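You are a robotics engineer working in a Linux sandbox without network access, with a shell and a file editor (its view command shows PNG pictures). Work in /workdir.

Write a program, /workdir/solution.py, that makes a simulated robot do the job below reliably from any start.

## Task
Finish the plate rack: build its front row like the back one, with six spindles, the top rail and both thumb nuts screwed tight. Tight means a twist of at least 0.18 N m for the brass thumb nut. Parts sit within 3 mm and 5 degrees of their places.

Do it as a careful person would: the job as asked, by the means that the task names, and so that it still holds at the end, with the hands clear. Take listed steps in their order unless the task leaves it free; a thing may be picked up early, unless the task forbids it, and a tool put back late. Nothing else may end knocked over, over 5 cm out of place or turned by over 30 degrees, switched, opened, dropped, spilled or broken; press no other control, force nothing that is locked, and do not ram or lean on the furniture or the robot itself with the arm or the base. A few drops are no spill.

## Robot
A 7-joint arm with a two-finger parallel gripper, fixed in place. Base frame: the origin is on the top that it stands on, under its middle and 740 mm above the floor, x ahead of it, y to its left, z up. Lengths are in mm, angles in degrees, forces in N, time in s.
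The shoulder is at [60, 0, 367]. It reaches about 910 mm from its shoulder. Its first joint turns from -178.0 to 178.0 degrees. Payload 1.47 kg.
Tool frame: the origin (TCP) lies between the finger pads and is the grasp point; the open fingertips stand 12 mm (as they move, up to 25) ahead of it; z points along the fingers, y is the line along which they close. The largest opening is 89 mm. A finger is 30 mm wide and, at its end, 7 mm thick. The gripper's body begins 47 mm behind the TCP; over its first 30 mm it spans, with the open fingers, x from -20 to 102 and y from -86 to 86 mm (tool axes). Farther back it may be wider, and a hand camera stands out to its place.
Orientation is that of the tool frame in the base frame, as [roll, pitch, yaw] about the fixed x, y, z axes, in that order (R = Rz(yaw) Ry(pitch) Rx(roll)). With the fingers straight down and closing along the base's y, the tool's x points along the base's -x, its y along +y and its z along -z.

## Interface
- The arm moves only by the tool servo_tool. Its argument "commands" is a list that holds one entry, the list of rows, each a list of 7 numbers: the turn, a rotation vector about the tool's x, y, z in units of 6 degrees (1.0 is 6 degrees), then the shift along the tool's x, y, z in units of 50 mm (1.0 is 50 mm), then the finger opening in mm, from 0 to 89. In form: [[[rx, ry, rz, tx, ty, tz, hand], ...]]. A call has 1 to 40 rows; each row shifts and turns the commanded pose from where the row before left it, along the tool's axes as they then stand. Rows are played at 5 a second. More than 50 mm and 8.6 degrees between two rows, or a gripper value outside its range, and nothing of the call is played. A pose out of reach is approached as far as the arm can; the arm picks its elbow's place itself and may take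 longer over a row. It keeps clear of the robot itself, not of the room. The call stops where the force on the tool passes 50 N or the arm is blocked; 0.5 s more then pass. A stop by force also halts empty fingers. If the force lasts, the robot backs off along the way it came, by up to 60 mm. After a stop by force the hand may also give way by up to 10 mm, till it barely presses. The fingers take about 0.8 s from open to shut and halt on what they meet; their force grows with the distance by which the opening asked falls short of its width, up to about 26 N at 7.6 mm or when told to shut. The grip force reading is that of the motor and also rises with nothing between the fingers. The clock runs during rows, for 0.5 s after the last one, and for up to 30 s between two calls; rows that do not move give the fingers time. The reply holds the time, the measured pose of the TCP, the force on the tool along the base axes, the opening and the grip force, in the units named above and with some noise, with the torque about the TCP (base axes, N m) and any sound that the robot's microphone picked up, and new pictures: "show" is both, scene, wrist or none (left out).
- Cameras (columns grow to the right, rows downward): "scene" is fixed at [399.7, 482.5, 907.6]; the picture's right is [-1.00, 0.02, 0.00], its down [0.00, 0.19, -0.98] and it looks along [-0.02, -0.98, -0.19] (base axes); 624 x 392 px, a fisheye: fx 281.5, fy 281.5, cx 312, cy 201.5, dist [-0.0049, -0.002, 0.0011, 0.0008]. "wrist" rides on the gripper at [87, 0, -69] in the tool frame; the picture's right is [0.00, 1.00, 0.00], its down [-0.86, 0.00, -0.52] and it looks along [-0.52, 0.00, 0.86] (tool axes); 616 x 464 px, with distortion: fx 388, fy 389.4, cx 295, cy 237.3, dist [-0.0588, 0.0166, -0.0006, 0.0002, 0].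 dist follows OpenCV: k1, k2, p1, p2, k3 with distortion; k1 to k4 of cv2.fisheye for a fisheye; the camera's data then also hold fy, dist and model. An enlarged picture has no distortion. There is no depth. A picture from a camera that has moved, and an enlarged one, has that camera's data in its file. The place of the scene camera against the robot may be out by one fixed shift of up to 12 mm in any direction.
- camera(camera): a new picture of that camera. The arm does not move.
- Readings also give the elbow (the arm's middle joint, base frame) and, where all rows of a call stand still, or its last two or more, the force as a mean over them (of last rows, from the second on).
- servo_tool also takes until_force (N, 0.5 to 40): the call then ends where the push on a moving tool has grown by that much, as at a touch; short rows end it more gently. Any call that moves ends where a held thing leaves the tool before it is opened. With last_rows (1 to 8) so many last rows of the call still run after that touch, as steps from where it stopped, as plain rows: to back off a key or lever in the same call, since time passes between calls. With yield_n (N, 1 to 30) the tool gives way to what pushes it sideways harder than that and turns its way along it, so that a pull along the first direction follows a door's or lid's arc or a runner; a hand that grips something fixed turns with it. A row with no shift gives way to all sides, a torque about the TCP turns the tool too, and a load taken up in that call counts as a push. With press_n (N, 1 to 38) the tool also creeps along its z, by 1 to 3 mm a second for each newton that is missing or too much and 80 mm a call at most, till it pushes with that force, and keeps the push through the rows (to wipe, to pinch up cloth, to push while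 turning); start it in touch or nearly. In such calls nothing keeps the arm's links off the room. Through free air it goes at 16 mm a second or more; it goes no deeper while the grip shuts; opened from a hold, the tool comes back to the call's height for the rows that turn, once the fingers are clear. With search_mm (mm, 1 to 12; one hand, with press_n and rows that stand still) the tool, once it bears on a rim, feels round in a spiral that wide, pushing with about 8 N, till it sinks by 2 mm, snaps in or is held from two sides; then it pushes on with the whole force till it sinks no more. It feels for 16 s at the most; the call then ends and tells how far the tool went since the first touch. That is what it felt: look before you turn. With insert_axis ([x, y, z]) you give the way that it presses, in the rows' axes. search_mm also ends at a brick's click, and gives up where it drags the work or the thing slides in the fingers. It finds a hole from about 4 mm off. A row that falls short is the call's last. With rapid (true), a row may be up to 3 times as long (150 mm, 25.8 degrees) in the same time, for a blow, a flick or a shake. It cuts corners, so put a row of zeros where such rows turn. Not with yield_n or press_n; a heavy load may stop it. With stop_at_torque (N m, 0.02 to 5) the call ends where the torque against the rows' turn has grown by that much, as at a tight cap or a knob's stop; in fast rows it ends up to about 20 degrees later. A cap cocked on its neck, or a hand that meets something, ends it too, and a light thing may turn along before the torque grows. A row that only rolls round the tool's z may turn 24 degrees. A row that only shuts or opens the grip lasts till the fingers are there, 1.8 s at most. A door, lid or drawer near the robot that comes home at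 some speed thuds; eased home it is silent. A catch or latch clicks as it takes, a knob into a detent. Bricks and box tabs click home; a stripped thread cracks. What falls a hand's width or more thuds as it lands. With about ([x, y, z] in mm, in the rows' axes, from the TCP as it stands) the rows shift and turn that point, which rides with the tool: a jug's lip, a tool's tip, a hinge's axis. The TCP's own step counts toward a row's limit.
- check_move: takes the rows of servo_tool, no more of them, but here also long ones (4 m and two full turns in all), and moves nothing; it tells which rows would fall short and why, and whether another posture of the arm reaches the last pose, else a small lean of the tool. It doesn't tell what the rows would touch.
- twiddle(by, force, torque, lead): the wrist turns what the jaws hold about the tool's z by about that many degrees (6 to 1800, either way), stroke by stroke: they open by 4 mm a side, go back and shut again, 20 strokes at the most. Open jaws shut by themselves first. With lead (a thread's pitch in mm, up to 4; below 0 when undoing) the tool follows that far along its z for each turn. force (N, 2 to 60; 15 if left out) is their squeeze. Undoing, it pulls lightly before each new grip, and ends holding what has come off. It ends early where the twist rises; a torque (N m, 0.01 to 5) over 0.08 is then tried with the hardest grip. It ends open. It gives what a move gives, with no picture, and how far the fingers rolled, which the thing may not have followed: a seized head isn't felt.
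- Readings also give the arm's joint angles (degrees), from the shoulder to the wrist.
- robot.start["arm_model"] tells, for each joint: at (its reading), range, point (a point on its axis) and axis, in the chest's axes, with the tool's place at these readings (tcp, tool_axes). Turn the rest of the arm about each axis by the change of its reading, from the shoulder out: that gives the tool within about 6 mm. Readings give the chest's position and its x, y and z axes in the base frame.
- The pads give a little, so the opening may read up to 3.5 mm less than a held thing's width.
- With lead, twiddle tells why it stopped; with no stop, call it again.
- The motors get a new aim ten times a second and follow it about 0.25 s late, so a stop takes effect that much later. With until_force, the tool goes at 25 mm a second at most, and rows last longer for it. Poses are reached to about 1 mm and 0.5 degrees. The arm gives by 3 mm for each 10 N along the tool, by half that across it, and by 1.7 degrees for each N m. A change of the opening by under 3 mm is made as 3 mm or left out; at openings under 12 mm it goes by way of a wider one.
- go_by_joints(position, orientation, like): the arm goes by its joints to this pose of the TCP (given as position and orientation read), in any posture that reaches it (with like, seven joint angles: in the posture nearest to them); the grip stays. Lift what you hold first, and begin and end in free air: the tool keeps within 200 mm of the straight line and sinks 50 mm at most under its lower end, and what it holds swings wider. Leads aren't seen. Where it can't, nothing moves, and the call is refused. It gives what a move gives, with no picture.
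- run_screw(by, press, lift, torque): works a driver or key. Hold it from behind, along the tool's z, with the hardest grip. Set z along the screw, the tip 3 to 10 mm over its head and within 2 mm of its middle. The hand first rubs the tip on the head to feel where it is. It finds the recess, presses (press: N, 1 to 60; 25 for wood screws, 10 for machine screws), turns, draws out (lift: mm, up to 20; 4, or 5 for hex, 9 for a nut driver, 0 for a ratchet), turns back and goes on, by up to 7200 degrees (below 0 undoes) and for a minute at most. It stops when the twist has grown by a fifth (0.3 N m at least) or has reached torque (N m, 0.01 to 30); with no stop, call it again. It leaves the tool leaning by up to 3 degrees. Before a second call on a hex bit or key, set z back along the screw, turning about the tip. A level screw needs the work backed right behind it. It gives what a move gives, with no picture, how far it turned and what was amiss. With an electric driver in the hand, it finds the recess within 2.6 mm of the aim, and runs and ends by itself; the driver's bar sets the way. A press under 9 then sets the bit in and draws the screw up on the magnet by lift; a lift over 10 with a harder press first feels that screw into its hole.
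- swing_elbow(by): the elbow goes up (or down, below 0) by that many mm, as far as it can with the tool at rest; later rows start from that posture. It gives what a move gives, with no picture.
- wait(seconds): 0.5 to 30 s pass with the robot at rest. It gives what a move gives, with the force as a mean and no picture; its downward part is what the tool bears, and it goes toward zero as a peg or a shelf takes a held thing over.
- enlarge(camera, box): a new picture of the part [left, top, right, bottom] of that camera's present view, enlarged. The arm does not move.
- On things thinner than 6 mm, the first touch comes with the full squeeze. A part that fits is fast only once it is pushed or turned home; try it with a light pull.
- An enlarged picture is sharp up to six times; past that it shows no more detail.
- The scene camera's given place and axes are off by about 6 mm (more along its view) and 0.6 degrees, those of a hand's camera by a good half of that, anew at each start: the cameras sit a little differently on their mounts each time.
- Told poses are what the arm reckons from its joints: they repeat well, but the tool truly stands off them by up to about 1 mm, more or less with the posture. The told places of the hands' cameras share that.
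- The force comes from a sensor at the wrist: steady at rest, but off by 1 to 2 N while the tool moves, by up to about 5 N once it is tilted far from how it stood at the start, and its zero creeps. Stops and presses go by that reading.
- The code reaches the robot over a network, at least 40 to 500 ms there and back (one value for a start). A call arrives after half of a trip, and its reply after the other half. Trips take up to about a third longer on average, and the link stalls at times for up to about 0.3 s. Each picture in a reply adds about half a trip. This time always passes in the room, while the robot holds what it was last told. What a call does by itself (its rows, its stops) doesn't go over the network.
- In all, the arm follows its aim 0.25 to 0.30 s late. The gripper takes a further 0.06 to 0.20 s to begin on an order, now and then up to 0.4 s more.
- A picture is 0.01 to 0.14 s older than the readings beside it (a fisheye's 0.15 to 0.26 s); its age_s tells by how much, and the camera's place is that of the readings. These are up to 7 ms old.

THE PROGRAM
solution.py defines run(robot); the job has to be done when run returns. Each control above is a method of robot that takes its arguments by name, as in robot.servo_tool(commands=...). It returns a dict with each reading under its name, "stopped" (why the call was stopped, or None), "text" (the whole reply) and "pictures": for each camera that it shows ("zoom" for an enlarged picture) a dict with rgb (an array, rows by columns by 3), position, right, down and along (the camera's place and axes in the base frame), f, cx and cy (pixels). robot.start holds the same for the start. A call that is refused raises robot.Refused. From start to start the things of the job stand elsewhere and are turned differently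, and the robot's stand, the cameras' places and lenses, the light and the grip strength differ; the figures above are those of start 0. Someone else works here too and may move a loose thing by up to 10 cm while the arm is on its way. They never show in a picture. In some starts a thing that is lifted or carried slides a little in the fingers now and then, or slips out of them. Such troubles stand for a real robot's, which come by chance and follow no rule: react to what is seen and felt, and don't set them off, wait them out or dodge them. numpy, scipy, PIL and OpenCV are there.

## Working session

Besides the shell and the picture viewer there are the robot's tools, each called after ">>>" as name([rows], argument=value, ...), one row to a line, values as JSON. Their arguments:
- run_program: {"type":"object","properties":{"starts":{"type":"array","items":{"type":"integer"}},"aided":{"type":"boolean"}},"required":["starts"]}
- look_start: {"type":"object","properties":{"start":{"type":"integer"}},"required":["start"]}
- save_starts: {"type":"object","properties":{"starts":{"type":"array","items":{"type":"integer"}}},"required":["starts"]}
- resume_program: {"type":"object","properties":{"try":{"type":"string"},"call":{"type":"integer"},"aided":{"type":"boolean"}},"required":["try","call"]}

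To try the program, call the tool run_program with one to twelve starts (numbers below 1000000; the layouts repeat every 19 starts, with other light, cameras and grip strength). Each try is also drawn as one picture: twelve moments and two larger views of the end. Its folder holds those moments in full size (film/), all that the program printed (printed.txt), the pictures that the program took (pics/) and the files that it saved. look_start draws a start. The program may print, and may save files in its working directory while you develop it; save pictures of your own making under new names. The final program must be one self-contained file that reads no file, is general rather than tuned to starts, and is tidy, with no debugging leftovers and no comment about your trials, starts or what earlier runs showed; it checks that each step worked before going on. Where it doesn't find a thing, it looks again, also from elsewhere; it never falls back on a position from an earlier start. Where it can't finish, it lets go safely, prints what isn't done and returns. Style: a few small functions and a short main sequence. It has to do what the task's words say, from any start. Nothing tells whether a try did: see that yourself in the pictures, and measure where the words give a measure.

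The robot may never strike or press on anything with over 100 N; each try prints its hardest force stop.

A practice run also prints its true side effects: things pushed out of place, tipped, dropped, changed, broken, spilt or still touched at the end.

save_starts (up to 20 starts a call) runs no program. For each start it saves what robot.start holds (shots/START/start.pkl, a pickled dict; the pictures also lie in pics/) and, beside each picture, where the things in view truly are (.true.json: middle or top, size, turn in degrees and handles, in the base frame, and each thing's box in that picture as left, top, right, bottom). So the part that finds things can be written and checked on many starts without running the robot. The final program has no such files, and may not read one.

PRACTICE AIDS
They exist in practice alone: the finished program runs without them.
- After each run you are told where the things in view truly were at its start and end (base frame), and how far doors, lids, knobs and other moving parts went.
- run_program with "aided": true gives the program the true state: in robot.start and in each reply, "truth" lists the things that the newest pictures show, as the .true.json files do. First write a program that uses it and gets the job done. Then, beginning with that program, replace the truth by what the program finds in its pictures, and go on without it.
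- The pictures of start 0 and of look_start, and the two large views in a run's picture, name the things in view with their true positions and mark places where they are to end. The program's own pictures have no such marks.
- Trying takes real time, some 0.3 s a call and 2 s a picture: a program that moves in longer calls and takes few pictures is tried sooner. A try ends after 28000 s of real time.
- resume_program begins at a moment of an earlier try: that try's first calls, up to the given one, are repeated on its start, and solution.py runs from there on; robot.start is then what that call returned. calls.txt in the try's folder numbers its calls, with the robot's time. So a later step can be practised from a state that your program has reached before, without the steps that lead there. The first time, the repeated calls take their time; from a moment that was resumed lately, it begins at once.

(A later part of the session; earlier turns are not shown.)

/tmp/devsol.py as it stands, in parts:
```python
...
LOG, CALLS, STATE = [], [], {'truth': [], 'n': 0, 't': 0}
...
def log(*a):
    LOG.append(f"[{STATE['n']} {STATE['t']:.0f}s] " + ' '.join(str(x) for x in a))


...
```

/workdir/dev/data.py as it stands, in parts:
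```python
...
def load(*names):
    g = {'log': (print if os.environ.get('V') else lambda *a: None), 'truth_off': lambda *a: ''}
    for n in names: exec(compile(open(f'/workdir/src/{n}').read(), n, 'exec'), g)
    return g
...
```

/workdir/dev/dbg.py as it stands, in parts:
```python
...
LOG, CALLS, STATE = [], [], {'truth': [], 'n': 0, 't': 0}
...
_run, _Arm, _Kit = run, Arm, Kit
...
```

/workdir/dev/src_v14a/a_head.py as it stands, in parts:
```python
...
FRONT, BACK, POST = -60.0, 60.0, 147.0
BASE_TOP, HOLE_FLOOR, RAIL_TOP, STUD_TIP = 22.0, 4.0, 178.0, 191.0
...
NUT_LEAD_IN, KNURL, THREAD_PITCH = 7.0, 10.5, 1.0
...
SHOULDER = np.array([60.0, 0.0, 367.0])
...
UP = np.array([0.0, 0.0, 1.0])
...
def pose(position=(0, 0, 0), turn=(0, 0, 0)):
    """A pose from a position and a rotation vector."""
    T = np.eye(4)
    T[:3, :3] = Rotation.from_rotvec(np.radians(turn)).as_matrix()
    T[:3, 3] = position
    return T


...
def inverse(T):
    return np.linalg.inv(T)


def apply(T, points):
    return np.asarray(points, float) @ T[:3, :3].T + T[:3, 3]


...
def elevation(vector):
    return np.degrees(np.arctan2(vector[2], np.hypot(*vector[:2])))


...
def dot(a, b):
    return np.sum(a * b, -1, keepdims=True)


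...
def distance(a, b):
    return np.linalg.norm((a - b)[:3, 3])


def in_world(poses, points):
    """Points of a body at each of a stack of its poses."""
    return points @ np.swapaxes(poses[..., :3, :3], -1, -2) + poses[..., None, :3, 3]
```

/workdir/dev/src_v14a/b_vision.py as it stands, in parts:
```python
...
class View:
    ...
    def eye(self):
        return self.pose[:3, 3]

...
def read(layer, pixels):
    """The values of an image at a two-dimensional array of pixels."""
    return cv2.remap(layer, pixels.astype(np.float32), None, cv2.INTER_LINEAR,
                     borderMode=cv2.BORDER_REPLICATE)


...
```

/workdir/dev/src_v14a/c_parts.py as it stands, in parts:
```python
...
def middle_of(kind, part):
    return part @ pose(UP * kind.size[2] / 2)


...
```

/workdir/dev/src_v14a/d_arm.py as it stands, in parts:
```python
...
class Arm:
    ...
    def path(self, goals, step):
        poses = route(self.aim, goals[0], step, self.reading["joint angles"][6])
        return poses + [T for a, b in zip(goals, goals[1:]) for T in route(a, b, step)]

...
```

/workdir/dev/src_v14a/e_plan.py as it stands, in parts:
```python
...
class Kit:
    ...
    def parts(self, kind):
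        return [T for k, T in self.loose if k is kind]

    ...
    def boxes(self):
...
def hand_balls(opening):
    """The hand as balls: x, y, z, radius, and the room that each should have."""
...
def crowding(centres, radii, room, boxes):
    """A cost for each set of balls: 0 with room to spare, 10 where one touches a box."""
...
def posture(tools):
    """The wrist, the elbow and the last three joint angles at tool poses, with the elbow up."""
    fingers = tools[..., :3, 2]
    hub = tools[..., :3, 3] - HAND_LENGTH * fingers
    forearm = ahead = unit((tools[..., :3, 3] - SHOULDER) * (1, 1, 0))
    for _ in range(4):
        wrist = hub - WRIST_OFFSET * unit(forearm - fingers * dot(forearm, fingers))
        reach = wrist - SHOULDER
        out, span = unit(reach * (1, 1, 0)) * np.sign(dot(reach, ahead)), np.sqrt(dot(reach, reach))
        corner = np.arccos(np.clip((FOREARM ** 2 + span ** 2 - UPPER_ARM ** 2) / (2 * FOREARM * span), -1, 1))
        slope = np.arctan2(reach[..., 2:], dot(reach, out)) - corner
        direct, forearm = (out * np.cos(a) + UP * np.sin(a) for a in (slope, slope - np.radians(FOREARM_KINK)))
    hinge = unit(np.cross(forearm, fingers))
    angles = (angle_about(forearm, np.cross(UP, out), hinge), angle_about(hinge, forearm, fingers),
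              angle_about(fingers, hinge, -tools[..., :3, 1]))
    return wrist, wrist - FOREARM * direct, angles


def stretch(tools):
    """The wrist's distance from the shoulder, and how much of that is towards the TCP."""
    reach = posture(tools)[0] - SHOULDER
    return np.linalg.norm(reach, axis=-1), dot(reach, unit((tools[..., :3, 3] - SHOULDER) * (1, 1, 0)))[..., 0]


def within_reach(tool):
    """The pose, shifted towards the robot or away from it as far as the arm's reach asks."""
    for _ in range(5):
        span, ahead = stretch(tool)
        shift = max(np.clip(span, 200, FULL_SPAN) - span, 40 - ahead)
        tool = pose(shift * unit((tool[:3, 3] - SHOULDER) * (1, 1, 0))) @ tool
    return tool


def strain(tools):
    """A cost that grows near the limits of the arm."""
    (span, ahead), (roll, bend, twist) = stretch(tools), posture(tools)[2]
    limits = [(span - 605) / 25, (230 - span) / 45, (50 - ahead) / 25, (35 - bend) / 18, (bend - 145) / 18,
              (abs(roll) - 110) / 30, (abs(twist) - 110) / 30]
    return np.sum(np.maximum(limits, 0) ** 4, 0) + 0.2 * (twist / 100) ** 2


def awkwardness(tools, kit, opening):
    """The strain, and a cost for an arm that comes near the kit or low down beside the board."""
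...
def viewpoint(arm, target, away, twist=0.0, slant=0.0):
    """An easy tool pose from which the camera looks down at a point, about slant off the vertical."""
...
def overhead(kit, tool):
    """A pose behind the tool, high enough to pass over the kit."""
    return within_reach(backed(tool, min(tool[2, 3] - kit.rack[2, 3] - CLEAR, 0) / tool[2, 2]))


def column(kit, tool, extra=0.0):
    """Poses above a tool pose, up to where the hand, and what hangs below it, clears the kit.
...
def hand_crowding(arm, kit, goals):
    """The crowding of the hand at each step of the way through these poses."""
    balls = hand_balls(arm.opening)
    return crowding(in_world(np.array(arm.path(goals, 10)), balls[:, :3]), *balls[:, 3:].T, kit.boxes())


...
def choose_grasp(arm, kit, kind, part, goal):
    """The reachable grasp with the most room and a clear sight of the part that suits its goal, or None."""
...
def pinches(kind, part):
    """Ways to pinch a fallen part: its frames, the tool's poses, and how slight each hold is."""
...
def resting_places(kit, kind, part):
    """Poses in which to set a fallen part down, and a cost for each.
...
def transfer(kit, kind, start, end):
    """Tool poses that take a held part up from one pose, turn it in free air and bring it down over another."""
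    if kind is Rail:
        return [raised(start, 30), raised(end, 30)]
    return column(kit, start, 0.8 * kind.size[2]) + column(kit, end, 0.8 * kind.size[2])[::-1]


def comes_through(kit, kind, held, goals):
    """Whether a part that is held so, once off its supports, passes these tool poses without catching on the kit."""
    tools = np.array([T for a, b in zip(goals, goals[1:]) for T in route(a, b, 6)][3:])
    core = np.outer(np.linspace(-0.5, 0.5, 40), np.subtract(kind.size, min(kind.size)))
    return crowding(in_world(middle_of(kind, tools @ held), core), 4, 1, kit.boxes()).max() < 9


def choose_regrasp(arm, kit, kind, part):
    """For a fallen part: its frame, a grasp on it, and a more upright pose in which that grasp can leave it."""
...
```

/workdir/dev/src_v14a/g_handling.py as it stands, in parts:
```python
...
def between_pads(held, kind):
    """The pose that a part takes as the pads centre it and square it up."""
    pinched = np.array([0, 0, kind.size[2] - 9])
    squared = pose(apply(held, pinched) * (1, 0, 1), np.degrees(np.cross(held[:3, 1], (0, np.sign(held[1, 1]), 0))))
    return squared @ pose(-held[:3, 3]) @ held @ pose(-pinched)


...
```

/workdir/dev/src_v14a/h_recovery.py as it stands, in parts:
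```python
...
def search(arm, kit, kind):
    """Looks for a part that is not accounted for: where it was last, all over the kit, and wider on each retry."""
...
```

```bash
cd /workdir; cat > dev/st.py <<'E'
"""offline planning on a recorded state, with the present sources"""
import sys,pickle,glob,time,types,numpy as np
S=types.ModuleType('S'); src=''.join(open(f).read() for f in sorted(glob.glob('/workdir/src/*.py'))+['/workdir/dev/dbg.py'])
open('/tmp/cur.py','w').write(src); exec(compile(src,'/tmp/cur.py','exec'),S.__dict__)
globals().update({k:v for k,v in vars(S).items() if not k.startswith('__')})
def live(v):
    if isinstance(v,str) and v[:1]=='@': return getattr(S,v[1:])
    if isinstance(v,(list,tuple)): return type(v)(live(x) for x in v)
    if isinstance(v,dict): return {live(a):live(b) for a,b in v.items()}
    return v
class Fake(S._Arm):
    def __init__(s,c,mount):
        s.reading=c['r']; s.aim=s.tool; s.mount=mount; s.opening=89; s.correction=np.eye(4); s.load=None
    def grip(s,o): s.opening=o
    def can_reach(s,goals):
        P=np.array(s.path(goals,45)); sp,ah=stretch(P); r,b,t=posture(P)[2]
        return sp.max()<640 and sp.min()>140 and b.min()>5 and b.max()<175
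def state(run,n):
    D=pickle.load(open(glob.glob('/workdir/runs/'+run)[0]+'/calls.pkl','rb'))
    c=[c for c in D['calls'] if c['n']<=n and 'position' in c['r'] and 'joint angles' in c['r']][-1]
    k=[c for c in D['calls'] if c['n']<=n][-1]['kit']
    kit=S._Kit(k['rack']); vars(kit).update(live(k)); S.STATE['kit']=kit; return Fake(c,D['mount']),kit,D
E
cat > dev/t130.py <<'E'
from st import *
for run,n,kind,op in (('078_start268',235,Spindle,23),('078_start226',590,Nut,33),('078_start272',500,Nut,33)):
    arm,kit,D=state(run,n); part=kit.suspect; arm.opening=op
    R=inverse(kit.rack)
    print(run,'robot in rack frame',apply(R,SHOULDER).round(),'part',apply(R,middle_of(kind,part)[:3,3]).round(),(R@part)[:3,2].round(2))
    fr,g,sl=pinches(kind,part); c=sl+awkwardness(g,kit,op); balls=hand_balls(op)
    for k in np.argsort(c)[:8]:
        print(' ',round(c[k],1),'slight',sl[k].round(1),'strain',strain(g[k]).round(1),'crowd',crowding(in_world(g[k],balls[:,:3]),*balls[:,3:].T,kit.boxes()).round(1),'tip',apply(R,apply(g[k],UP*25)).round(),'z',(R@g[k])[:3,2].round(2),'x',(R@g[k])[:3,0].round(2),np.round(stretch(g[k])),np.round(posture(g[k])[2]))
    print([ (x['name'],[k for k in x['r'] if k!='stopped'][:3]) for x in D['calls'] if n<x['n']<=n+3])
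E
cd dev; OMP_NUM_THREADS=1 python t130.py
```

```text
078_start268 robot in rack frame [ 167. -292.  353.] part [ 194. -111.    7.] [ 0.2 -1.  -0. ]
  14.7 slight 1.5 strain 9.3 crowd 3.9 tip [ 196. -121.    1.] z [ 0.  0. -1.] x [-0.2  1.   0. ] [262. 249.] [ -0.   4. -21.]
  14.7 slight 1.5 strain 9.3 crowd 3.9 tip [ 196. -121.    1.] z [ 0.  0. -1.] x [-0.2  1.   0. ] [262. 249.] [ -0.   4. -21.]
  15.1 slight 2.3 strain 9.0 crowd 3.8 tip [ 196. -121.    2.] z [ 0.  0. -1.] x [-0.2  1.   0. ] [262. 249.] [ -0.   4. -21.]
  15.1 slight 2.3 strain 9.0 crowd 3.8 tip [ 196. -121.    2.] z [ 0.  0. -1.] x [-0.2  1.   0. ] [262. 249.] [ -0.   4. -21.]
  16.3 slight 2.3 strain 12.6 crowd 0.6 tip [ 210. -195.    5.] z [ 0.1 -0.2 -1. ] x [-0.2  0.9 -0.3] [151. 131.] [-71.  11.  25.]
  16.9 slight 1.0 strain 11.9 crowd 4.0 tip [ 200. -140.    1.] z [ 0.  0. -1.] x [-0.2  1.   0. ] [245. 232.] [ -0.   2. -23.]
  17.0 slight 4.5 strain 8.6 crowd 3.8 tip [ 196. -121.    4.] z [ 0.  0. -1.] x [-0.2  1.   0. ] [261. 249.] [ -0.   4. -21.]
  17.0 slight 4.5 strain 8.6 crowd 3.8 tip [ 196. -121.    4.] z [ 0.  0. -1.] x [-0.2  1.   0. ] [261. 249.] [ -0.   4. -21.]
[('check_move', ['text', 'every row is in reach', 'truth']), ('check_move', ['text', 'every row is in reach', 'truth']), ('check_move', ['text', 'every row is in reach', 'truth'])]
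078_start226 robot in rack frame [ 411. -361.  352.] part [ 107. -103.   13.] [-1.   0.1 -0.1]
  72.7 slight 11.0 strain 0.1 crowd 61.6 tip [ 108. -101.   11.] z [ 0.1  0.6 -0.8] x [-1.   0.1  0. ] [338. 325.] [-95.  32.  67.]
  72.8 slight 11.0 strain 0.3 crowd 61.6 tip [ 108. -101.   11.] z [ 0.1  0.6 -0.8] x [ 1.  -0.1  0. ] [338. 325.] [ -95.   32. -113.]
  73.2 slight 11.5 strain 0.1 crowd 61.6 tip [ 118. -102.   11.] z [ 0.1  0.6 -0.8] x [-1.   0.1  0. ] [331. 318.] [-97.  32.  69.]
  73.3 slight 11.5 strain 0.3 crowd 61.6 tip [ 118. -102.   11.] z [ 0.1  0.6 -0.8] x [ 1.  -0.1  0. ] [331. 318.] [ -97.   32. -111.]
  81.2 slight 8.0 strain 0.1 crowd 73.0 tip [ 105. -101.   10.] z [ 0.1  0.6 -0.8] x [-1.   0.1  0. ] [341. 327.] [-95.  32.  67.]
  81.3 slight 8.0 strain 0.3 crowd 73.0 tip [ 105. -101.   10.] z [ 0.1  0.6 -0.8] x [ 1.  -0.1  0. ] [341. 327.] [ -95.   32. -113.]
  81.7 slight 8.5 strain 0.1 crowd 73.0 tip [ 115. -101.   10.] z [ 0.1  0.6 -0.8] x [-1.   0.1  0. ] [334. 320.] [-97.  32.  68.]
  81.8 slight 8.5 strain 0.3 crowd 73.0 tip [ 115. -101.   10.] z [ 0.1  0.6 -0.8] x [ 1.  -0.1  0. ] [334. 320.] [ -97.   32. -112.]
[('check_move', ['text', 'every row is in reach', 'truth']), ('check_move', ['text', 'every row is in reach', 'truth']), ('check_move', ['text', 'every row is in reach', 'truth'])]
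078_start272 robot in rack frame [ 407. -289.  354.] part [184. -73.   8.] [-0. -0. -1.]
  21.8 slight 7.5 strain 2.2 crowd 12.0 tip [193. -71.   3.] z [-0.2 -0.1 -1. ] x [ 0.9  0.3 -0.3] [302. 294.] [78. 13. 44.]
  23.1 slight 7.5 strain 3.6 crowd 12.0 tip [193. -73.   3.] z [-0.3 -0.  -1. ] x [ 1.   0.  -0.3] [306. 299.] [89. 10. 48.]
  24.2 slight 4.5 strain 16.8 crowd 1.3 tip [174. -73.  14.] z [-0.9 -0.  -0.5] x [-0.5 -0.   0.9] [272. 189.] [103.  62. 170.]
  24.8 slight 5.3 strain 16.8 crowd 1.0 tip [176. -73.  15.] z [-0.9 -0.  -0.5] x [-0.5 -0.   0.9] [271. 189.] [103.  62. 170.]
  24.9 slight 8.7 strain 9.7 crowd 6.3 tip [175. -74.  14.] z [-0.7  0.1 -0.7] x [-0.7 -0.1  0.7] [237. 203.] [127.  48. 162.]
  25.1 slight 7.5 strain 5.6 crowd 12.0 tip [193. -75.   3.] z [-0.2  0.1 -1. ] x [ 0.9 -0.2 -0.3] [308. 300.] [105.   7.  47.]
  25.3 slight 4.8 strain 5.9 crowd 14.6 tip [183. -73.   5.] z [-0.2  0.1 -1. ] x [ 0.9 -0.2 -0.3] [317. 309.] [97.  7. 56.]
  25.4 slight 6.4 strain 5.5 crowd 13.4 tip [194. -70.   4.] z [-0.1  0.2 -1. ] x [-1.  -0.3  0. ] [340. 333.] [-38.   7. -25.]
[('check_move', ['text', 'every row is in reach', 'truth']), ('check_move', ['text', 'every row is in reach', 'truth']), ('check_move', ['text', 'every row is in reach', 'truth'])]
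```

```bash
cd /workdir; for d in runs/0[5-7]*; do p=$d/printed.txt; [ -f $p ] || continue; n=$(grep -c "Trouble" $p); ok=$(grep -c "front row is built" $p); f=$(grep -c DROP $d/log.txt 2>/dev/null); [ "$n" -gt 0 ] && echo "$(basename $d) ok=$ok forced=$f $(grep Trouble $p | sed 's/Trouble: the //; s/thumb //; s/\.$//' | cut -c1-34 | uniq -c | awk '{$1=$1};1' | tr '\n' ';' | cut -c1-230)"; done; for b in 05 06 07; do ls -d runs/$b* | wc -l; done
```

```text
050_start160 ok=0 forced=0 1 hand did not get down to the nut;
051_start151 ok=0 forced=0 1 hand did not get down to the top r;
053_start176 ok=0 forced=0 2 fingers are empty;5 nut was not found;
053_start177 ok=0 forced=0 6 spindles' holders were not found;
053_start179 ok=1 forced=0 1 fingers are empty;1 hand did not get down to the nut;1 fingers are empty;
054_start183 ok=1 forced=0 1 fingers are empty;
054_start189 ok=1 forced=0 1 fingers are empty;
054_start190 ok=1 forced=0 1 fingers are empty;
056_start204 ok=1 forced= 1 fingers are empty;
056_start207 ok=1 forced= 1 fingers are empty;
056_start209 ok=1 forced= 2 fingers are empty;2 fallen nut is out of reach;1 fingers are empty;
057_start212 ok=1 forced=2 1 spindle does not sit in its place;2 fingers are empty;
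057_start213 ok=0 forced=1 2 fingers are empty;4 fallen nut is out of reach;
057_start214 ok=1 forced=2 2 fingers are empty;
057_start215 ok=1 forced=2 2 fingers are empty;
057_start216 ok=1 forced=2 2 fingers are empty;
057_start217 ok=0 forced=1 1 fingers are empty;5 fallen nut is out of reach;
057_start218 ok=1 forced=2 2 fingers are empty;1 fingers missed the nut;
057_start219 ok=0 forced=2 1 spindle does not sit in its place;1 Trouble: a spindle leaned in its h;2 fingers are empty;4 nut was not found;
057_start220 ok=1 forced=2 4 fingers are empty;
057_start221 ok=1 forced=2 2 fingers are empty;
057_start222 ok=1 forced=2 3 fingers are empty;1 nut does not sit in its place;1 fingers are empty;
057_start223 ok=0 forced=1 1 fingers are empty;5 fallen nut is out of reach;
061_start224 ok=1 forced=3 2 fingers are empty;
061_start225 ok=1 forced=3 4 fingers are empty;
061_start226 ok=0 forced=2 1 fingers are empty;1 fallen nut is out of reach;1 arm was stopped: out of reach, app;3 fallen nut is out of reach;
061_start227 ok=0 forced=1 1 fingers are empty;7 fallen spindle is out of reach;
061_start228 ok=0 forced=2 1 fingers are empty;1 spindle is not where it was;1 fallen spindle is out of reach;2 fingers are empty;4 fallen nut is out of reach;
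061_start229 ok=0 forced=3 7 fingers are empty;
061_start230 ok=0 forced=1 1 fingers are empty;7 fallen spindle is out of reach;
061_start231 ok=1 forced=2 2 fingers are empty;
061_start232 ok=0 forced=2 1 spindle does not go into its place;1 fingers are empty;5 fallen nut is out of reach;
061_start233 ok=1 forced=3 3 fingers are empty;
061_start234 ok=0 forced=2 3 fingers are empty;1 nut was not found;3 fingers are empty;1 nut was not found;
061_start235 ok=0 forced=2 2 fingers are empty;5 nut was not found;
069_start236 ok=1 forced= 1 fingers are empty;
069_start237 ok=1 forced= 1 spindle does not sit in its place;1 Trouble: a spindle leaned in its h;
069_start238 ok=1 forced= 1 fingers are empty;
069_start239 ok=0 forced= 1 spindle does not sit in its place;1 nut does not sit in its place;5 fallen nut is out of reach;
069_start240 ok=1 forced= 1 fingers are empty;
069_start241 ok=1 forced= 1 fingers are empty;
069_start243 ok=1 forced= 1 fingers are empty;
069_start247 ok=1 forced= 2 fingers are empty;
072_start251 ok=1 forced=0 1 fingers are empty;
072_start253 ok=1 forced=0 1 spindle does not sit in its place;
072_start256 ok=1 forced=0 1 fingers are empty;
073_start262 ok=1 forced= 1 spindle is not where it was;1 hand did not get down to the spind;2 spindle is not where it was;2 hand did not get down to the spind;1 spindle is not where it was;
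073_start264 ok=1 forced= 3 fingers are empty;1 nut is not where it was;
073_start266 ok=1 forced= 1 spindle does not sit in its place;1 fingers are empty;
073_start268 ok=0 forced= 2 fingers are empty;2 arm was stopped: out of reach, app;2 fingers are empty;
073_start269 ok=1 forced= 1 fingers are empty;
078_start226 ok=0 forced=3 3 fingers are empty;7 fallen nut is out of reach;
078_start229 ok=1 forced=3 5 fingers are empty;3 fingers missed the nut;4 fingers are empty;
078_start232 ok=0 forced=2 1 spindle does not go into its place;1 fingers are empty;9 nut was not found;
078_start262 ok=1 forced=3 1 fingers are empty;1 hand did not get down to the spind;1 fingers are empty;1 nut does not come free;1 hand did not get down to the nut;1 fingers are empty;
078_start268 ok=0 forced=1 1 fingers are empty;1 fallen spindle is out of reach;1 fingers are empty;10 fallen spindle is out of reach;
078_start270 ok=1 forced=3 1 spindle does not sit in its place;2 fingers are empty;
078_start271 ok=0 forced=3 4 fingers are empty;6 fingers missed the nut;
078_start272 ok=0 forced=3 1 fingers are empty;1 arm was stopped: stopped in row 15;2 fallen nut is out of reach;1 arm was stopped: stopped in row 14;3 fallen nut is out of reach;1 arm was stopped: stopped in row 14;1 fingers are empty;
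54
32
36
```

```bash
cd /workdir/dev; cat > t131.py <<'E'
from st import *
import re,os
seen=set(); cases=[]
for d in sorted(glob.glob('/workdir/runs/0[3-7]*')):
    if not os.path.exists(d+'/log.txt') or not os.path.exists(d+'/calls.pkl'): continue
    for l in open(d+'/log.txt'):
        m=re.match(r'\[(\d+) \d+s\] TROUBLE the fallen (.*) is out of reach',l)
        if not m: continue
        n=int(m[1]); kind={'spindle':Spindle,'thumb nut':Nut,'top rail':Rail}[m[2]]
        try: arm,kit,D=state(os.path.basename(d),n)
        except Exception as e: continue
        part=kit.suspect; R=inverse(kit.rack); mid=apply(R,middle_of(kind,part)[:3,3])
        key=(d[-3:],kind,*np.round(mid/15))
        if key in seen: continue
        seen.add(key); arm.opening=kind.size[1]+{Rail:4,Nut:8,Spindle:11}[kind]; kit.blocked=[]
        try: choose_regrasp(arm,kit,kind,part); res='OK '+S.LOG[-1][6:40]
        except Trouble: res='fail '+S.LOG[-1][6:40]
        print(os.path.basename(d),n,kind.name,'robot',apply(R,SHOULDER)[:2].round(),'at',mid.round(),(R@part)[:3,2].round(1),res,flush=True)
E
OMP_NUM_THREADS=1 timeout 570 python t131.py
```

```text
031_start103 230 spindle robot [ 107. -291.] at [  94. -104.   33.] [ 0.3 -1.   0.1] fail  regrasp options 176 188
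033_start107 31 top rail robot [-114.  518.] at [  -6. -108.    8.] [ 0. -0.  1.] OK  regrasp 13.8 13.6 10.5 leans [-30
033_start107 104 top rail robot [-113.  518.] at [  -6. -108.    7.] [ 0. -0.  1.] OK  regrasp 12.7 12.5 10.5 leans [-30
035_start127 353 thumb nut robot [ 369. -381.] at [-240.   -8.   37.] [ 0.   1.  -0.1] OK  regrasp 10.8 3.0 1.9 leans [0, -4
046_start170 904 thumb nut robot [ 155. -285.] at [ 143. -140.    9.] [ 0. -0.  1.] OK  regrasp 5.4 5.0 1.5 leans [-45, -
057_start213 506 thumb nut robot [-173.  524.] at [177. -46.  12.] [1. 0. 0.] OK  regrasp 11.9 8.3 5.6 leans [-15, 
057_start217 457 thumb nut robot [ 107. -293.] at [212. -53.  15.] [ 1.   0.1 -0.1] OK  regrasp 20.0 8.7 5.2 leans [-30, 
057_start217 525 thumb nut robot [ 107. -293.] at [212. -52.  14.] [ 1.   0.1 -0. ] OK  regrasp 18.5 9.9 9.5 leans [15, -
057_start223 470 thumb nut robot [ 404. -322.] at [188. -72.   9.] [ 0. -0. -1.] OK  regrasp 17.7 15.6 7.5 leans [-15,
061_start226 459 thumb nut robot [ 411. -361.] at [ 374. -307.   -2.] [-0.5 -0.6  0.7] fail  regrasp options 0 0
061_start226 541 thumb nut robot [ 412. -361.] at [ 370. -310.   -4.] [ 0.4 -0.1  0.9] fail  regrasp options 0 0
061_start227 286 spindle robot [ 155. -285.] at [ 48. -45. 105.] [-0.3 -0.2  0.9] OK  regrasp 0.2 0.2 0.2 leans [-45, -
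061_start228 413 spindle robot [-80. 514.] at [235. -80.  87.] [-0.1 -0.1  1. ] OK  regrasp 0.2 0.2 0.2 leans [15, 18
061_start228 732 thumb nut robot [-81. 514.] at [111.  40.  30.] [ 0.  0. -1.] fail  regrasp options 0 0
061_start230 289 spindle robot [ 167. -292.] at [ 134. -125.   34.] [ 0.5 -0.9  0.1] fail  regrasp options 316 197
061_start232 970 thumb nut robot [-175.  524.] at [189. -71.   8.] [ 0.  0. -1.] fail  regrasp options 0 0
061_start232 1083 thumb nut robot [-175.  524.] at [188. -71.   7.] [ 0. -0.  1.] fail  regrasp options 1 3
078_start226 590 thumb nut robot [ 411. -361.] at [ 107. -103.   13.] [-1.   0.1 -0.1] fail  regrasp options 0 0
078_start268 235 spindle robot [ 167. -292.] at [ 194. -111.    7.] [ 0.2 -1.  -0. ] fail  regrasp options 21 13
078_start272 500 thumb nut robot [ 407. -289.] at [184. -73.   8.] [-0. -0. -1.] fail  regrasp options 1 3
```

```bash
cd /workdir/dev; cat > t132.py <<'E'
from st import *
from collections import Counter
for run,n in (('031_start103',230),('061_start230',289),('078_start268',235)):
    arm,kit,D=state(run,n); part=kit.suspect; kind=Spindle; arm.opening=23; kit.blocked=[]; R=inverse(kit.rack)
    print(run,'holders',[apply(R,T[:3,3])[:2].round().tolist() for T in kit.holders if all(distance(T,Q)>20 for Q in kit.parts(Spindle))], 'fitted',len(kit.fitted)-9)
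    (frames, grasps, slight), (rests, rest_costs) = pinches(kind, part), resting_places(kit, kind, part)
    costs = slight + awkwardness(grasps, kit, arm.opening)
    limit = np.clip(costs.min() + 5, 14, 22)
    easy, options = np.flatnonzero(costs < limit), []
    for k in easy:
        puts = rests @ inverse(between_pads(inverse(grasps[k]) @ frames[k], kind))
        able = np.flatnonzero((puts[:, 2, 2] < 0.05) & (strain(puts) < 10))
        efforts = zip(costs[k] + awkwardness(puts[able], kit, arm.opening), able)
        options += sorted((effort + rest_costs[j], k, j) for effort, j in efforts if effort < limit + 5)[:3]
    C=Counter()
    for i,(c,k,j) in enumerate(sorted(options)[:200]):
        rest=rests[j]; put = rest @ inverse(between_pads(inverse(grasps[k]) @ frames[k], kind))
        way = [grasps[k], *transfer(kit, kind, grasps[k], put)]
        down = [*column(kit, grasps[k])[::-1], grasps[k]]
        r=(bool(comes_through(kit, kind, inverse(put) @ rest, way)), bool(hand_crowding(arm,kit,down).max()<9), bool(hand_crowding(arm,kit,[*down,*way[1:],put]).max()<9), bool(arm.can_reach(down)), bool(arm.can_reach([*down,*way[1:],put])))
        C[r]+=1
        if i<4:
            print('  ',round(c,1),r,'tip',apply(R,apply(grasps[k],UP*25)).round(),'z',(R@grasps[k])[:3,2].round(2),np.round(stretch(grasps[k])),np.round(posture(grasps[k])[2]),'put',np.round(posture(put)[2]),(R@put)[:3,2].round(2))
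            print('     col',[apply(R,T[:3,3]).round().tolist() for T in way[:5]])
    print(costs.min().round(1),C)
E
OMP_NUM_THREADS=1 timeout 570 python t132.py
```

```text
031_start103 holders [[-239.0, -74.0], [-239.0, 66.0], [-239.0, -4.0], [239.0, -5.0], [239.0, -75.0]] fitted 4
   7.9 (False, False, False, False, False) tip [ 107. -156.   31.] z [ 0.  0. -1.] [217. 211.] [ -0.   6. -15.] put [-88.  87. -16.] [ 0.3  1.  -0.1]
     col [[107.0, -156.0, 56.0], [107.0, -17.0, 137.0], [107.0, -49.0, 219.0], [107.0, -156.0, 301.0], [107.0, -156.0, 383.0]]
   7.9 (False, False, False, False, False) tip [ 107. -156.   31.] z [ 0.  0. -1.] [217. 211.] [ -0.   6. -15.] put [-105.   84.   -9.] [ 0.   1.  -0.1]
     col [[107.0, -156.0, 56.0], [107.0, -17.0, 137.0], [107.0, -49.0, 219.0], [107.0, -156.0, 301.0], [107.0, -156.0, 383.0]]
   8.1 (False, False, False, False, False) tip [ 107. -156.   32.] z [ 0.  0. -1.] [216. 211.] [ -0.   7. -15.] put [-88.  87. -16.] [ 0.3  1.  -0.1]
     col [[107.0, -156.0, 57.0], [107.0, -17.0, 139.0], [107.0, -50.0, 220.0], [107.0, -156.0, 301.0], [107.0, -156.0, 383.0]]
   8.1 (False, False, False, False, False) tip [ 107. -156.   32.] z [ 0.  0. -1.] [216. 211.] [ -0.   7. -15.] put [-105.   84.   -9.] [ 0.   1.  -0.1]
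     col [[107.0, -156.0, 57.0], [107.0, -17.0, 139.0], [107.0, -50.0, 220.0], [107.0, -156.0, 301.0], [107.0, -156.0, 383.0]]
3.5 Counter({(False, False, False, False, False): 146, (False, False, False, True, True): 27, (True, False, False, True, True): 15})
061_start230 holders [[-240.0, 65.0], [-240.0, -5.0], [-240.0, -75.0], [240.0, -5.0], [240.0, -75.0]] fitted 4
   9.4 (False, False, False, False, False) tip [ 138. -116.   19.] z [ 0.6  0.  -0.8] [214. 191.] [ -56.   34. -117.] put [33. 89.  6.] [-1.   0.  -0.2]
     col [[124.0, -117.0, 40.0], [83.0, -118.0, 128.0], [26.0, -121.0, 216.0], [-32.0, -123.0, 304.0], [-89.0, -125.0, 392.0]]
   9.4 (False, False, False, False, False) tip [ 138. -116.   19.] z [ 0.6  0.  -0.8] [214. 191.] [ -56.   34. -117.] put [41. 84.  4.] [-0.9  0.3 -0.2]
     col [[124.0, -117.0, 40.0], [83.0, -118.0, 128.0], [26.0, -121.0, 216.0], [-32.0, -123.0, 304.0], [-89.0, -125.0, 392.0]]
   9.4 (False, False, False, False, False) tip [ 138. -116.   19.] z [ 0.6  0.  -0.8] [214. 191.] [ -56.   34. -117.] put [26. 93.  7.] [-0.9 -0.2 -0.2]
     col [[124.0, -117.0, 40.0], [83.0, -118.0, 128.0], [26.0, -121.0, 216.0], [-32.0, -123.0, 304.0], [-89.0, -125.0, 392.0]]
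   9.4 (False, False, False, False, False) tip [ 159. -173.   31.] z [ 0.  0. -1.] [201. 195.] [ -0.   5. -25.] put [-86.  88. -23.] [ 0.3  1.  -0.1]
     col [[159.0, -173.0, 56.0], [149.0, -19.0, 138.0], [151.0, -51.0, 219.0], [159.0, -172.0, 301.0], [159.0, -173.0, 383.0]]
2.5 Counter({(False, False, False, False, False): 114, (False, False, False, True, True): 33, (True, False, False, True, False): 20, (False, True, True, True, True): 18, (True, False, False, True, True): 12})
078_start268 holders [[-240.0, 65.0], [-240.0, -5.0], [-240.0, -75.0], [240.0, -5.0]] fitted 3
   21.7 (False, False, False, False, False) tip [ 200. -140.    1.] z [ 0.  0. -1.] [245. 232.] [ -0.   2. -23.] put [ 40. 103.  11.] [-1. -0.  0.]
     col [[200.0, -140.0, 26.0], [225.0, -23.0, 115.0], [220.0, -47.0, 204.0], [200.0, -140.0, 293.0], [200.0, -140.0, 383.0]]
   21.7 (False, False, False, False, False) tip [ 200. -140.    1.] z [ 0.  0. -1.] [245. 232.] [ -0.   2. -23.] put [48. 97.  8.] [-1.   0.3  0. ]
     col [[200.0, -140.0, 26.0], [225.0, -23.0, 115.0], [220.0, -47.0, 204.0], [200.0, -140.0, 293.0], [200.0, -140.0, 383.0]]
   21.7 (False, False, False, False, False) tip [ 200. -140.    1.] z [ 0.  0. -1.] [245. 232.] [ -0.   2. -23.] put [ 33. 110.  12.] [-1.  -0.3  0. ]
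     col [[200.0, -140.0, 26.0], [225.0, -23.0, 115.0], [220.0, -47.0, 204.0], [200.0, -140.0, 293.0], [200.0, -140.0, 383.0]]
   21.9 (False, False, False, False, False) tip [ 200. -140.    2.] z [ 0.  0. -1.] [245. 232.] [ -0.   2. -23.] put [ 40. 103.  11.] [-1. -0.  0.]
     col [[200.0, -140.0, 27.0], [225.0, -23.0, 116.0], [219.0, -48.0, 205.0], [200.0, -140.0, 294.0], [200.0, -140.0, 383.0]]
14.7 Counter({(False, False, False, False, False): 9, (True, False, False, False, False): 4})
```

```bash
cd /workdir/dev; cat > t133.py <<'E'
from st import *
import re,os
cases=[]; racks={}
for d in sorted(glob.glob('/workdir/runs/0[3-7]*')):
    if not os.path.exists(d+'/log.txt') or not os.path.exists(d+'/calls.pkl'): continue
    try: D=pickle.load(open(d+'/calls.pkl','rb'))
    except Exception: continue
    calls=D['calls']; start=int(d.split('start')[1])
    ks=[c['kit'] for c in calls if c.get('kit')]
    if not ks or 'board' not in ks[-1]: continue
    if 'suspect' in ks[-1]: racks.setdefault(start%19,ks[0]['rack'])
    L=open(d+'/log.txt').read().split('\n'); pend=None; forced=False
    for l in L:
        if ' DROP ' in l: forced=True
        if re.search('TROUBLE the (fingers are empty|.* does not sit)',l): pend=(forced,l); forced=False
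        m=re.match(r'\[(\d+) \d+s\] fallen (spindle|thumb nut|top rail) ([\d.]+) .*true-seen \[(.*)\] tilt (\d+)',l)
        if m and pend and np.linalg.norm(np.array(m[4].split(),float))<5 and float(m[3])>0.46:
            n=int(m[1]); c=[c for c in calls if c['n']==n+1]
            if not c or not c[0].get('kit') or 'suspect' not in c[0]['kit']: continue
            k=c[0]['kit']; part=k['suspect']; kind={'spindle':Spindle,'thumb nut':Nut,'top rail':Rail}[m[2]]
            if abs(90-elevation(part[:3,2])-int(m[5]))>15 and kind is Nut: continue
            cases.append(dict(run=os.path.basename(d),n=n+1,kind=kind.__name__,kit=k,forced=pend[0],mount=D['mount'],r=[x for x in calls if x['n']<=n and 'joint angles' in x['r']][-1]['r'])); pend=None
pickle.dump((cases,racks),open('drops.pkl','wb'))
for kind in ('Nut','Spindle','Rail'):
  for f in (False,True):
    print(kind,'forced' if f else 'natural',[ (*apply(inverse(c['kit']['rack']),middle_of(getattr(S,kind),c['kit']['suspect'])[:3,3]).round().astype(int).tolist(),round(90-elevation(c['kit']['suspect'][:3,2]))) for c in cases if c['kind']==kind and c['forced']==f])
print({k:apply(inverse(v),SHOULDER)[:2].round().astype(int).tolist() for k,v in sorted(racks.items())})
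E
OMP_NUM_THREADS=1 timeout 570 python t133.py
```

```text
Nut natural [(-280, -97, 12, 48), (175, -131, 9, 0), (-106, -179, 8, 180), (-258, -161, 9, 0), (-175, -131, 9, 0), (242, -149, 8, 0), (-235, -184, 8, 180), (242, -3, 34, 43), (-267, -153, 9, 0), (-267, -154, 9, 0), (-176, -135, 8, 0), (157, -118, 8, 0), (240, -152, 9, 0), (143, -140, 9, 0), (-240, -149, 6, 0), (148, -118, 8, 0), (271, -73, 11, 43), (261, -111, 8, 0), (-167, -119, 8, 0), (182, -46, 12, 90), (-140, -129, 8, 0), (-239, -177, 9, 0), (-128, -111, 13, 96), (134, -59, 189, 30), (-152, -146, 9, 0), (-271, -94, 9, 0), (161, -164, 9, 0), (251, -108, 9, 180), (248, -146, 9, 180), (-183, -165, 9, 0), (-240, -150, 8, 0), (176, -121, 8, 0), (-213, -109, 8, 180), (-88, -60, 187, 180), (-181, -138, 9, 0), (-181, -138, 9, 0), (-171, -153, 9, 0), (-199, -182, 9, 180)]
Nut forced [(277, -181, 8, 0), (202, -72, 9, 180), (-204, -155, 8, 0), (196, -76, 9, 0), (197, -78, 9, 0), (-233, -144, 9, 0), (242, -2, 36, 108), (157, -10, 31, 0), (185, -109, 8, 180), (-91, -110, 8, 0), (183, -72, 9, 1), (128, -104, 9, 180), (220, -164, 8, 0), (186, -81, 8, 0), (212, -53, 15, 95), (196, -34, 10, 180), (72, -111, 10, 180), (202, -65, 9, 0), (197, -65, 9, 180), (-116, -144, 12, 40), (199, -44, 9, 0), (-205, -82, 10, 0), (193, -71, 9, 0), (209, -95, 8, 180), (188, -72, 9, 180), (191, -50, 8, 180), (-212, -35, 14, 147), (166, -132, 8, 0), (151, -152, 8, 180), (371, -307, -2, 80), (111, 40, 30, 180), (226, -36, 9, 0), (-138, -147, 8, 180), (162, -69, 187, 0), (189, -71, 8, 180), (211, -68, 12, 43), (-80, -113, 11, 41), (175, -130, 8, 0), (210, -74, 10, 32), (107, -103, 13, 94), (-107, -60, 190, 79), (233, -33, 12, 49), (-225, -117, 9, 0), (195, 54, 7, 180), (-118, -172, 14, 90), (-164, -159, 7, 0), (-169, -111, 8, 0), (-209, -77, 8, 0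), (184, -73, 8, 180)]
Spindle natural [(-212, 1, 97, 21), (19, -58, 91, 2), (-5, -64, 28, 89), (233, 70, 88, 0), (155, -26, 29, 90), (194, -111, 7, 90)]
Spindle forced [(17, -87, 32, 88), (-4, -64, 29, 90), (94, -104, 33, 87), (114, -98, 32, 87), (113, -95, 32, 87), (123, -116, 33, 87), (48, -45, 105, 19), (101, -126, 34, 86), (-214, -255, 1, 85), (134, -125, 34, 86), (121, -109, 32, 87), (5, -42, 29, 90), (122, -123, 7, 90), (122, -106, 31, 87), (78, -161, 35, 90), (-190, 53, 6, 90), (194, -112, 6, 90)]
Rail natural [(-68, -5, 32, 0), (0, -159, 20, 0)]
Rail forced [(-25, -135, 19, 0), (-26, -161, 19, 0), (-5, -109, 9, 0), (-26, -160, 19, 0), (-1, -124, 17, 27)]
{0: [-80, 514], 1: [-79, 504], 2: [168, -293], 3: [442, -266], 4: [-175, 525], 5: [342, -330], 6: [406, -289], 7: [351, -316], 8: [106, -292], 9: [352, -393], 10: [414, -297], 11: [379, -356], 12: [-113, 517], 13: [367, -380], 14: [402, -323], 15: [-121, 519], 16: [392, -301], 17: [409, -362], 18: [155, -285]}
```

```bash
cd /workdir/dev; cat > droplib.py <<'E'
from st import *
cases,racks=pickle.load(open('/workdir/dev/drops.pkl','rb'))
def planted(c,layout):
    k=live(c['kit']); kit=S._Kit(k['rack']); vars(kit).update(k); S.STATE['kit']=kit
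    M=racks[layout]@inverse(kit.rack)
    kit.rack,kit.board,kit.suspect=M@kit.rack,M@kit.board,M@kit.suspect; kit.surveyed=kit.rack
    kit.holders=[M@T for T in kit.holders]; kit.loose=[(a,M@T) for a,T in kit.loose]; kit.fallen=[]; kit.blocked=[]
    arm=Fake(c,c['mount']); part=kit.suspect
    arm.aim=overhead(kit,viewpoint(arm,part[:3,3],340,90,-25)); arm.reading=dict(arm.reading); arm.reading['joint angles']=[0]*6+[float(posture(arm.aim)[2][2])]
    return arm,kit,getattr(S,c['kind']),part
def describe(kit,kind,part):
    return (*apply(inverse(kit.rack),middle_of(kind,part)[:3,3]).round().astype(int).tolist(),round(90-elevation(part[:3,2])))
def plan(arm,kit,kind,part):
    goal=kit.rack@{Nut:pose((POST*np.sign((inverse(kit.rack)@part)[0,3]),FRONT,STUD_TIP-NUT_LEAD_IN)),Spindle:pose((63,FRONT,4)),Rail:pose((0,FRONT,160))}[kind]
    if elevation(part[:3,2])>(55 if kind is Rail else 82) and choose_grasp(arm,kit,kind,part,goal) is not None: return 'take'
    arm.opening=kind.size[1]+{Rail:4,Nut:8,Spindle:11}[kind]
    try: choose_regrasp(arm,kit,kind,part); return 'regrasp '+S.LOG[-1].split('regrasp')[1].split()[0]
    except Trouble: return 'FAIL'
E
cat > t134.py <<'E'
from droplib import *
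half=int(sys.argv[1]); out=[]
for i,c in enumerate(cases):
    if i%2!=half or c['kind']=='Rail': continue
    for L in (0,4,8,2,6,9):
        arm,kit,kind,part=planted(c,L); out.append((i,L,plan(arm,kit,kind,part)))
    print(i,c['kind'],'F' if c['forced'] else 'N',describe(kit,kind,part),[o[2] for o in out[-6:]],flush=True)
pickle.dump(out,open(f'plan_{sys.argv[2]}_{half}.pkl','wb'))
E
cd /workdir; sed -i 's/    for _ in range(4):\n        wrist = hub/XX/' src/e_plan.py; python - <<'E'
p='/workdir/src/e_plan.py'; s=open(p).read()
s=s.replace("    for _ in range(4):\n        wrist = hub","    for _ in range(5):\n        wrist = hub"); open(p,'w').write(s)
E
cd dev; export OMP_NUM_THREADS=1; (python t134.py 0 a > /tmp/a0.txt 2>&1 &) ; timeout 575 python t134.py 1 a > /tmp/a1.txt 2>&1; wc -l /tmp/a0.txt /tmp/a1.txt
```

```text
  4 /tmp/a0.txt
  4 /tmp/a1.txt
  8 total
```

```bash
cd /workdir/dev; pkill -f t134.py; cat /tmp/a0.txt /tmp/a1.txt; nproc; uptime; cat > t135.py <<'E'
from droplib import *
import cProfile,pstats
for i in [k for k,c in enumerate(cases) if c['kind']=='Nut' and describe(*planted(c,6)[1:])[3]>100][:1]+[k for k,c in enumerate(cases) if c['kind']=='Spindle'][:1]:
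    a=planted(cases[i],6); p=cProfile.Profile(); p.enable(); print(plan(*a)); p.disable(); pstats.Stats(p).sort_stats('cumtime').print_stats(12)
E
OMP_NUM_THREADS=1 python t135.py | grep -E "cur.py|regrasp|seconds|numpy" | cut -c1-150
```

```text
0 Spindle N (-212, 1, 97, 21) ['regrasp 0.3', 'regrasp 0.3', 'regrasp 0.2', 'regrasp 0.2', 'regrasp 0.4', 'regrasp 0.4']
2 Spindle N (19, -58, 91, 2) ['take', 'take', 'take', 'take', 'take', 'take']
4 Nut F (277, -181, 8, 0) ['regrasp 12.0', 'FAIL', 'take', 'take', 'regrasp 9.3', 'take']
6 Spindle F (-4, -64, 29, 90) ['FAIL', 'FAIL', 'FAIL', 'FAIL', 'FAIL', 'FAIL']
1 Nut N (-280, -97, 12, 48) ['regrasp 3.7', 'regrasp 4.3', 'regrasp 5.3', 'regrasp 5.6', 'regrasp 3.1', 'regrasp 3.0']
5 Spindle F (17, -87, 32, 88) ['regrasp 2.4', 'regrasp 7.4', 'regrasp 10.4', 'regrasp 1.0', 'regrasp 0.5', 'regrasp 0.5']
7 Spindle N (-5, -64, 28, 89) ['FAIL', 'FAIL', 'FAIL', 'FAIL', 'FAIL', 'FAIL']
9 Spindle F (114, -98, 32, 87) ['regrasp 4.0', 'regrasp 5.5', 'FAIL', 'FAIL', 'regrasp 1.0', 'regrasp 1.1']
2
 08:04:35 up 26 min,  0 users,  load average: 1.26, 1.66, 1.19
regrasp 10.3
         694287 function calls (694270 primitive calls) in 16.990 seconds
        1    0.021    0.021   16.989   16.989 /tmp/cur.py:1260(choose_regrasp)
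       52    0.266    0.005   15.531    0.299 /tmp/cur.py:1059(awkwardness)
      110    8.092    0.074   13.904    0.126 /tmp/cur.py:1002(crowding)
    13233    1.064    0.000    5.325    0.000 /tmp/cur.py:115(dot)
    21573    4.696    0.000    4.696    0.000 {method 'reduce' of 'numpy.ufunc' objects}
        1    0.163    0.163    0.920    0.920 /tmp/cur.py:1186(pinches)
      412    0.177    0.000    0.910    0.002 /tmp/cur.py:1018(posture)
    52227    0.593    0.000    0.756    0.000 /tmp/cur.py:45(pose)
       91    0.019    0.000    0.647    0.007 /tmp/cur.py:1051(strain)
regrasp 0.4
         22978045 function calls (22978036 primitive calls) in 45.406 seconds
        1    0.320    0.320   45.403   45.403 /tmp/cur.py:1260(choose_regrasp)
     4560    0.622    0.000   34.259    0.008 /tmp/cur.py:1059(awkwardness)
    23156    3.675    0.000   20.059    0.001 /tmp/cur.py:1018(posture)
     9119    0.361    0.000   16.754    0.002 /tmp/cur.py:1051(strain)
     9126    8.127    0.001   15.042    0.002 /tmp/cur.py:1002(crowding)
   789597    2.065    0.000    9.882    0.000 /tmp/cur.py:115(dot)
     9473    0.132    0.000    8.843    0.001 /tmp/cur.py:1036(stretch)
  1287813    6.334    0.000    6.334    0.000 {method 'reduce' of 'numpy.ufunc' objects}
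```

```bash
cd /workdir; python - <<'E'
p='/workdir/src/a_head.py'; s=open(p).read()
s=s.replace("    return np.sum(a * b, -1, keepdims=True)","    return np.einsum(\"...i,...i\", a, b)[..., None]"); open(p,'w').write(s)
E
cd dev; OMP_NUM_THREADS=1 python t135.py | grep -E "cur.py|regrasp|seconds" | cut -c1-150; cat > t136.py <<'E'
from droplib import *
for i in (6,7):
    c=cases[i]; arm,kit,kind,part=planted(c,6); R=inverse(kit.rack)
    print(c['run'],c['n'],(R@part)[:3,2].round(2),[T[0,3] for k,T in kit.fitted[9:]],len(kit.parts(Spindle)),len(kit.holders),plan(arm,kit,kind,part),S.LOG[-1])
E
OMP_NUM_THREADS=1 python t136.py
```

```text
regrasp 10.3
         707520 function calls (707503 primitive calls) in 15.003 seconds
        1    0.022    0.022   15.003   15.003 /tmp/cur.py:1260(choose_regrasp)
       52    0.270    0.005   13.326    0.256 /tmp/cur.py:1059(awkwardness)
      110    8.787    0.080   11.653    0.106 /tmp/cur.py:1002(crowding)
    13233    0.055    0.000    2.060    0.000 /tmp/cur.py:115(dot)
        1    0.188    0.188    1.074    1.074 /tmp/cur.py:1186(pinches)
      412    0.200    0.000    0.900    0.002 /tmp/cur.py:1018(posture)
    52227    0.689    0.000    0.881    0.000 /tmp/cur.py:45(pose)
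       91    0.020    0.000    0.609    0.007 /tmp/cur.py:1051(strain)
regrasp 0.4
         23767642 function calls (23767633 primitive calls) in 51.066 seconds
        1    0.425    0.425   51.064   51.064 /tmp/cur.py:1260(choose_regrasp)
     4560    0.808    0.000   38.125    0.008 /tmp/cur.py:1059(awkwardness)
    23156    4.333    0.000   22.108    0.001 /tmp/cur.py:1018(posture)
     9119    0.452    0.000   18.541    0.002 /tmp/cur.py:1051(strain)
     9126   10.821    0.001   15.865    0.002 /tmp/cur.py:1002(crowding)
     9473    0.159    0.000    9.837    0.001 /tmp/cur.py:1036(stretch)
   789597    1.996    0.000    6.844    0.000 /tmp/cur.py:115(dot)
    69468    0.396    0.000    5.700    0.000 /tmp/cur.py:119(angle_about)
     4566    0.504    0.000    5.432    0.001 /tmp/cur.py:976(boxes)
031_start102 239 [-0.8 -0.6  0. ] [np.float64(-21.0), np.float64(-63.0), np.float64(-105.0), np.float64(21.0)] 1 6 FAIL [0 0s] regrasp options 299 882
031_start102 429 [-0.8 -0.6  0. ] [np.float64(-21.0), np.float64(-63.0), np.float64(-105.0), np.float64(21.0), np.float64(63.0)] 0 6 FAIL [0 0s] regrasp options 283 834
```

```bash
which gcc cc clang tcc g++ 2>/dev/null; python -c "import numba" 2>&1 | tail -1; cd /workdir/dev; cat >> droplib.py <<'E'
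_slow=S.crowding
def fast(centres,radii,room,boxes):
    if centres.ndim<3 or centres[...,0,0].size<30: return _slow(centres,radii,room,boxes)
    shape=centres.shape[:-2]; C=np.ascontiguousarray(centres.reshape(-1,*centres.shape[-2:]).transpose(1,2,0),np.float32)
    n=C.shape[0]; radii=np.broadcast_to(radii,n); room=np.broadcast_to(room,n); lo,hi=C.min(2),C.max(2); mid,rad=(lo+hi)/2,(hi-lo)/2
    worst=np.zeros(C.shape[2],np.float32)
    for M,half in boxes:
        Rm=M[:3,:3]; g=np.linalg.norm(np.maximum(abs((mid-M[:3,3])@Rm)-half-rad@abs(Rm),0),axis=1)-radii
        k=np.flatnonzero(g<room)
        if not len(k): continue
        o=np.matmul(np.float32(Rm.T),C[k]); o-=np.float32(Rm.T@M[:3,3])[:,None]; np.abs(o,out=o); o-=np.float32(half)[:,None]; np.maximum(o,0,out=o); o*=o
        d=np.sqrt(o[:,0]+o[:,1]+o[:,2]); d-=np.float32(radii[k])[:,None]; d/=np.float32(room[k])[:,None]
        np.maximum(worst,1-d.min(0),out=worst)
    return (10*worst.astype(float)**4).reshape(shape)
S.crowding=fast
E
OMP_NUM_THREADS=1 python t135.py | grep -E "cur.py|regrasp|seconds|droplib" | cut -c1-150 | head -8
```

```text
ModuleNotFoundError: No module named 'numba'
regrasp 10.3
         735599 function calls (735582 primitive calls) in 4.308 seconds
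        1    0.000    0.000    4.308    4.308 /workdir/dev/droplib.py:13(plan)
        1    0.022    0.022    4.308    4.308 /tmp/cur.py:1260(choose_regrasp)
       52    0.250    0.005    2.806    0.054 /tmp/cur.py:1059(awkwardness)
      110    0.945    0.009    1.262    0.011 /workdir/dev/droplib.py:20(fast)
        1    0.154    0.154    0.898    0.898 /tmp/cur.py:1186(pinches)
      412    0.189    0.000    0.867    0.002 /tmp/cur.py:1018(posture)
```

```bash
cd /workdir/dev; sed -i "s/if i%2!=half or c\['kind'\]=='Rail'/if i%2!=half or c['kind']!=sys.argv[3]/" t134.py; export OMP_NUM_THREADS=1; (python t134.py 0 a Nut > /tmp/a0.txt 2>&1 &) ; timeout 575 python t134.py 1 a Nut > /tmp/a1.txt 2>&1; sleep 3; wc -l /tmp/a0.txt /tmp/a1.txt; cat /tmp/a0.txt /tmp/a1.txt | grep -E "FAIL|regrasp [12][0-9]" | sed "s/regrasp //g; s/'//g" | sort -n
```

```text
  20 /tmp/a0.txt
  25 /tmp/a1.txt
  45 total
4 Nut F (277, -181, 8, 0) [12.0, FAIL, take, take, 9.3, take]
11 Nut F (202, -72, 9, 180) [10.6, 13.9, 10.1, 9.3, 10.3, 10.7]
32 Nut N (157, -118, 8, 0) [3.2, 14.5, take, 6.7, take, take]
36 Nut N (148, -118, 8, 0) [3.5, 12.9, take, 6.1, take, take]
42 Nut F (242, -2, 36, 108) [10.3, 12.8, 13.3, 14.1, 13.2, 12.0]
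44 Nut N (182, -46, 12, 90) [22.1, 22.6, 22.5, 22.8, 23.8, 22.6]
45 Nut F (185, -109, 8, 180) [11.0, FAIL, 10.3, 10.1, 10.6, 9.1]
46 Nut F (-91, -110, 8, 0) [10.3, 10.3, take, take, take, take]
47 Nut F (183, -72, 9, 1) [6.8, 10.1, take, take, take, take]
48 Nut F (128, -104, 9, 180) [19.2, FAIL, FAIL, FAIL, 12.0, 12.0]
50 Nut F (186, -81, 8, 0) [5.6, 13.6, take, take, take, take]
51 Nut F (212, -53, 15, 95) [18.1, 20.5, 20.0, 18.8, 18.1, 18.2]
52 Nut F (196, -34, 10, 180) [5.8, 6.9, 9.8, 9.1, 10.2, 9.7]
53 Nut F (72, -111, 10, 180) [11.3, FAIL, 17.9, 13.8, 6.0, 5.9]
63 Nut N (-128, -111, 13, 96) [FAIL, 17.6, 13.4, 12.8, 16.0, 13.3]
67 Nut F (191, -50, 8, 180) [14.9, 14.3, 20.6, 19.4, 16.0, 15.5]
```

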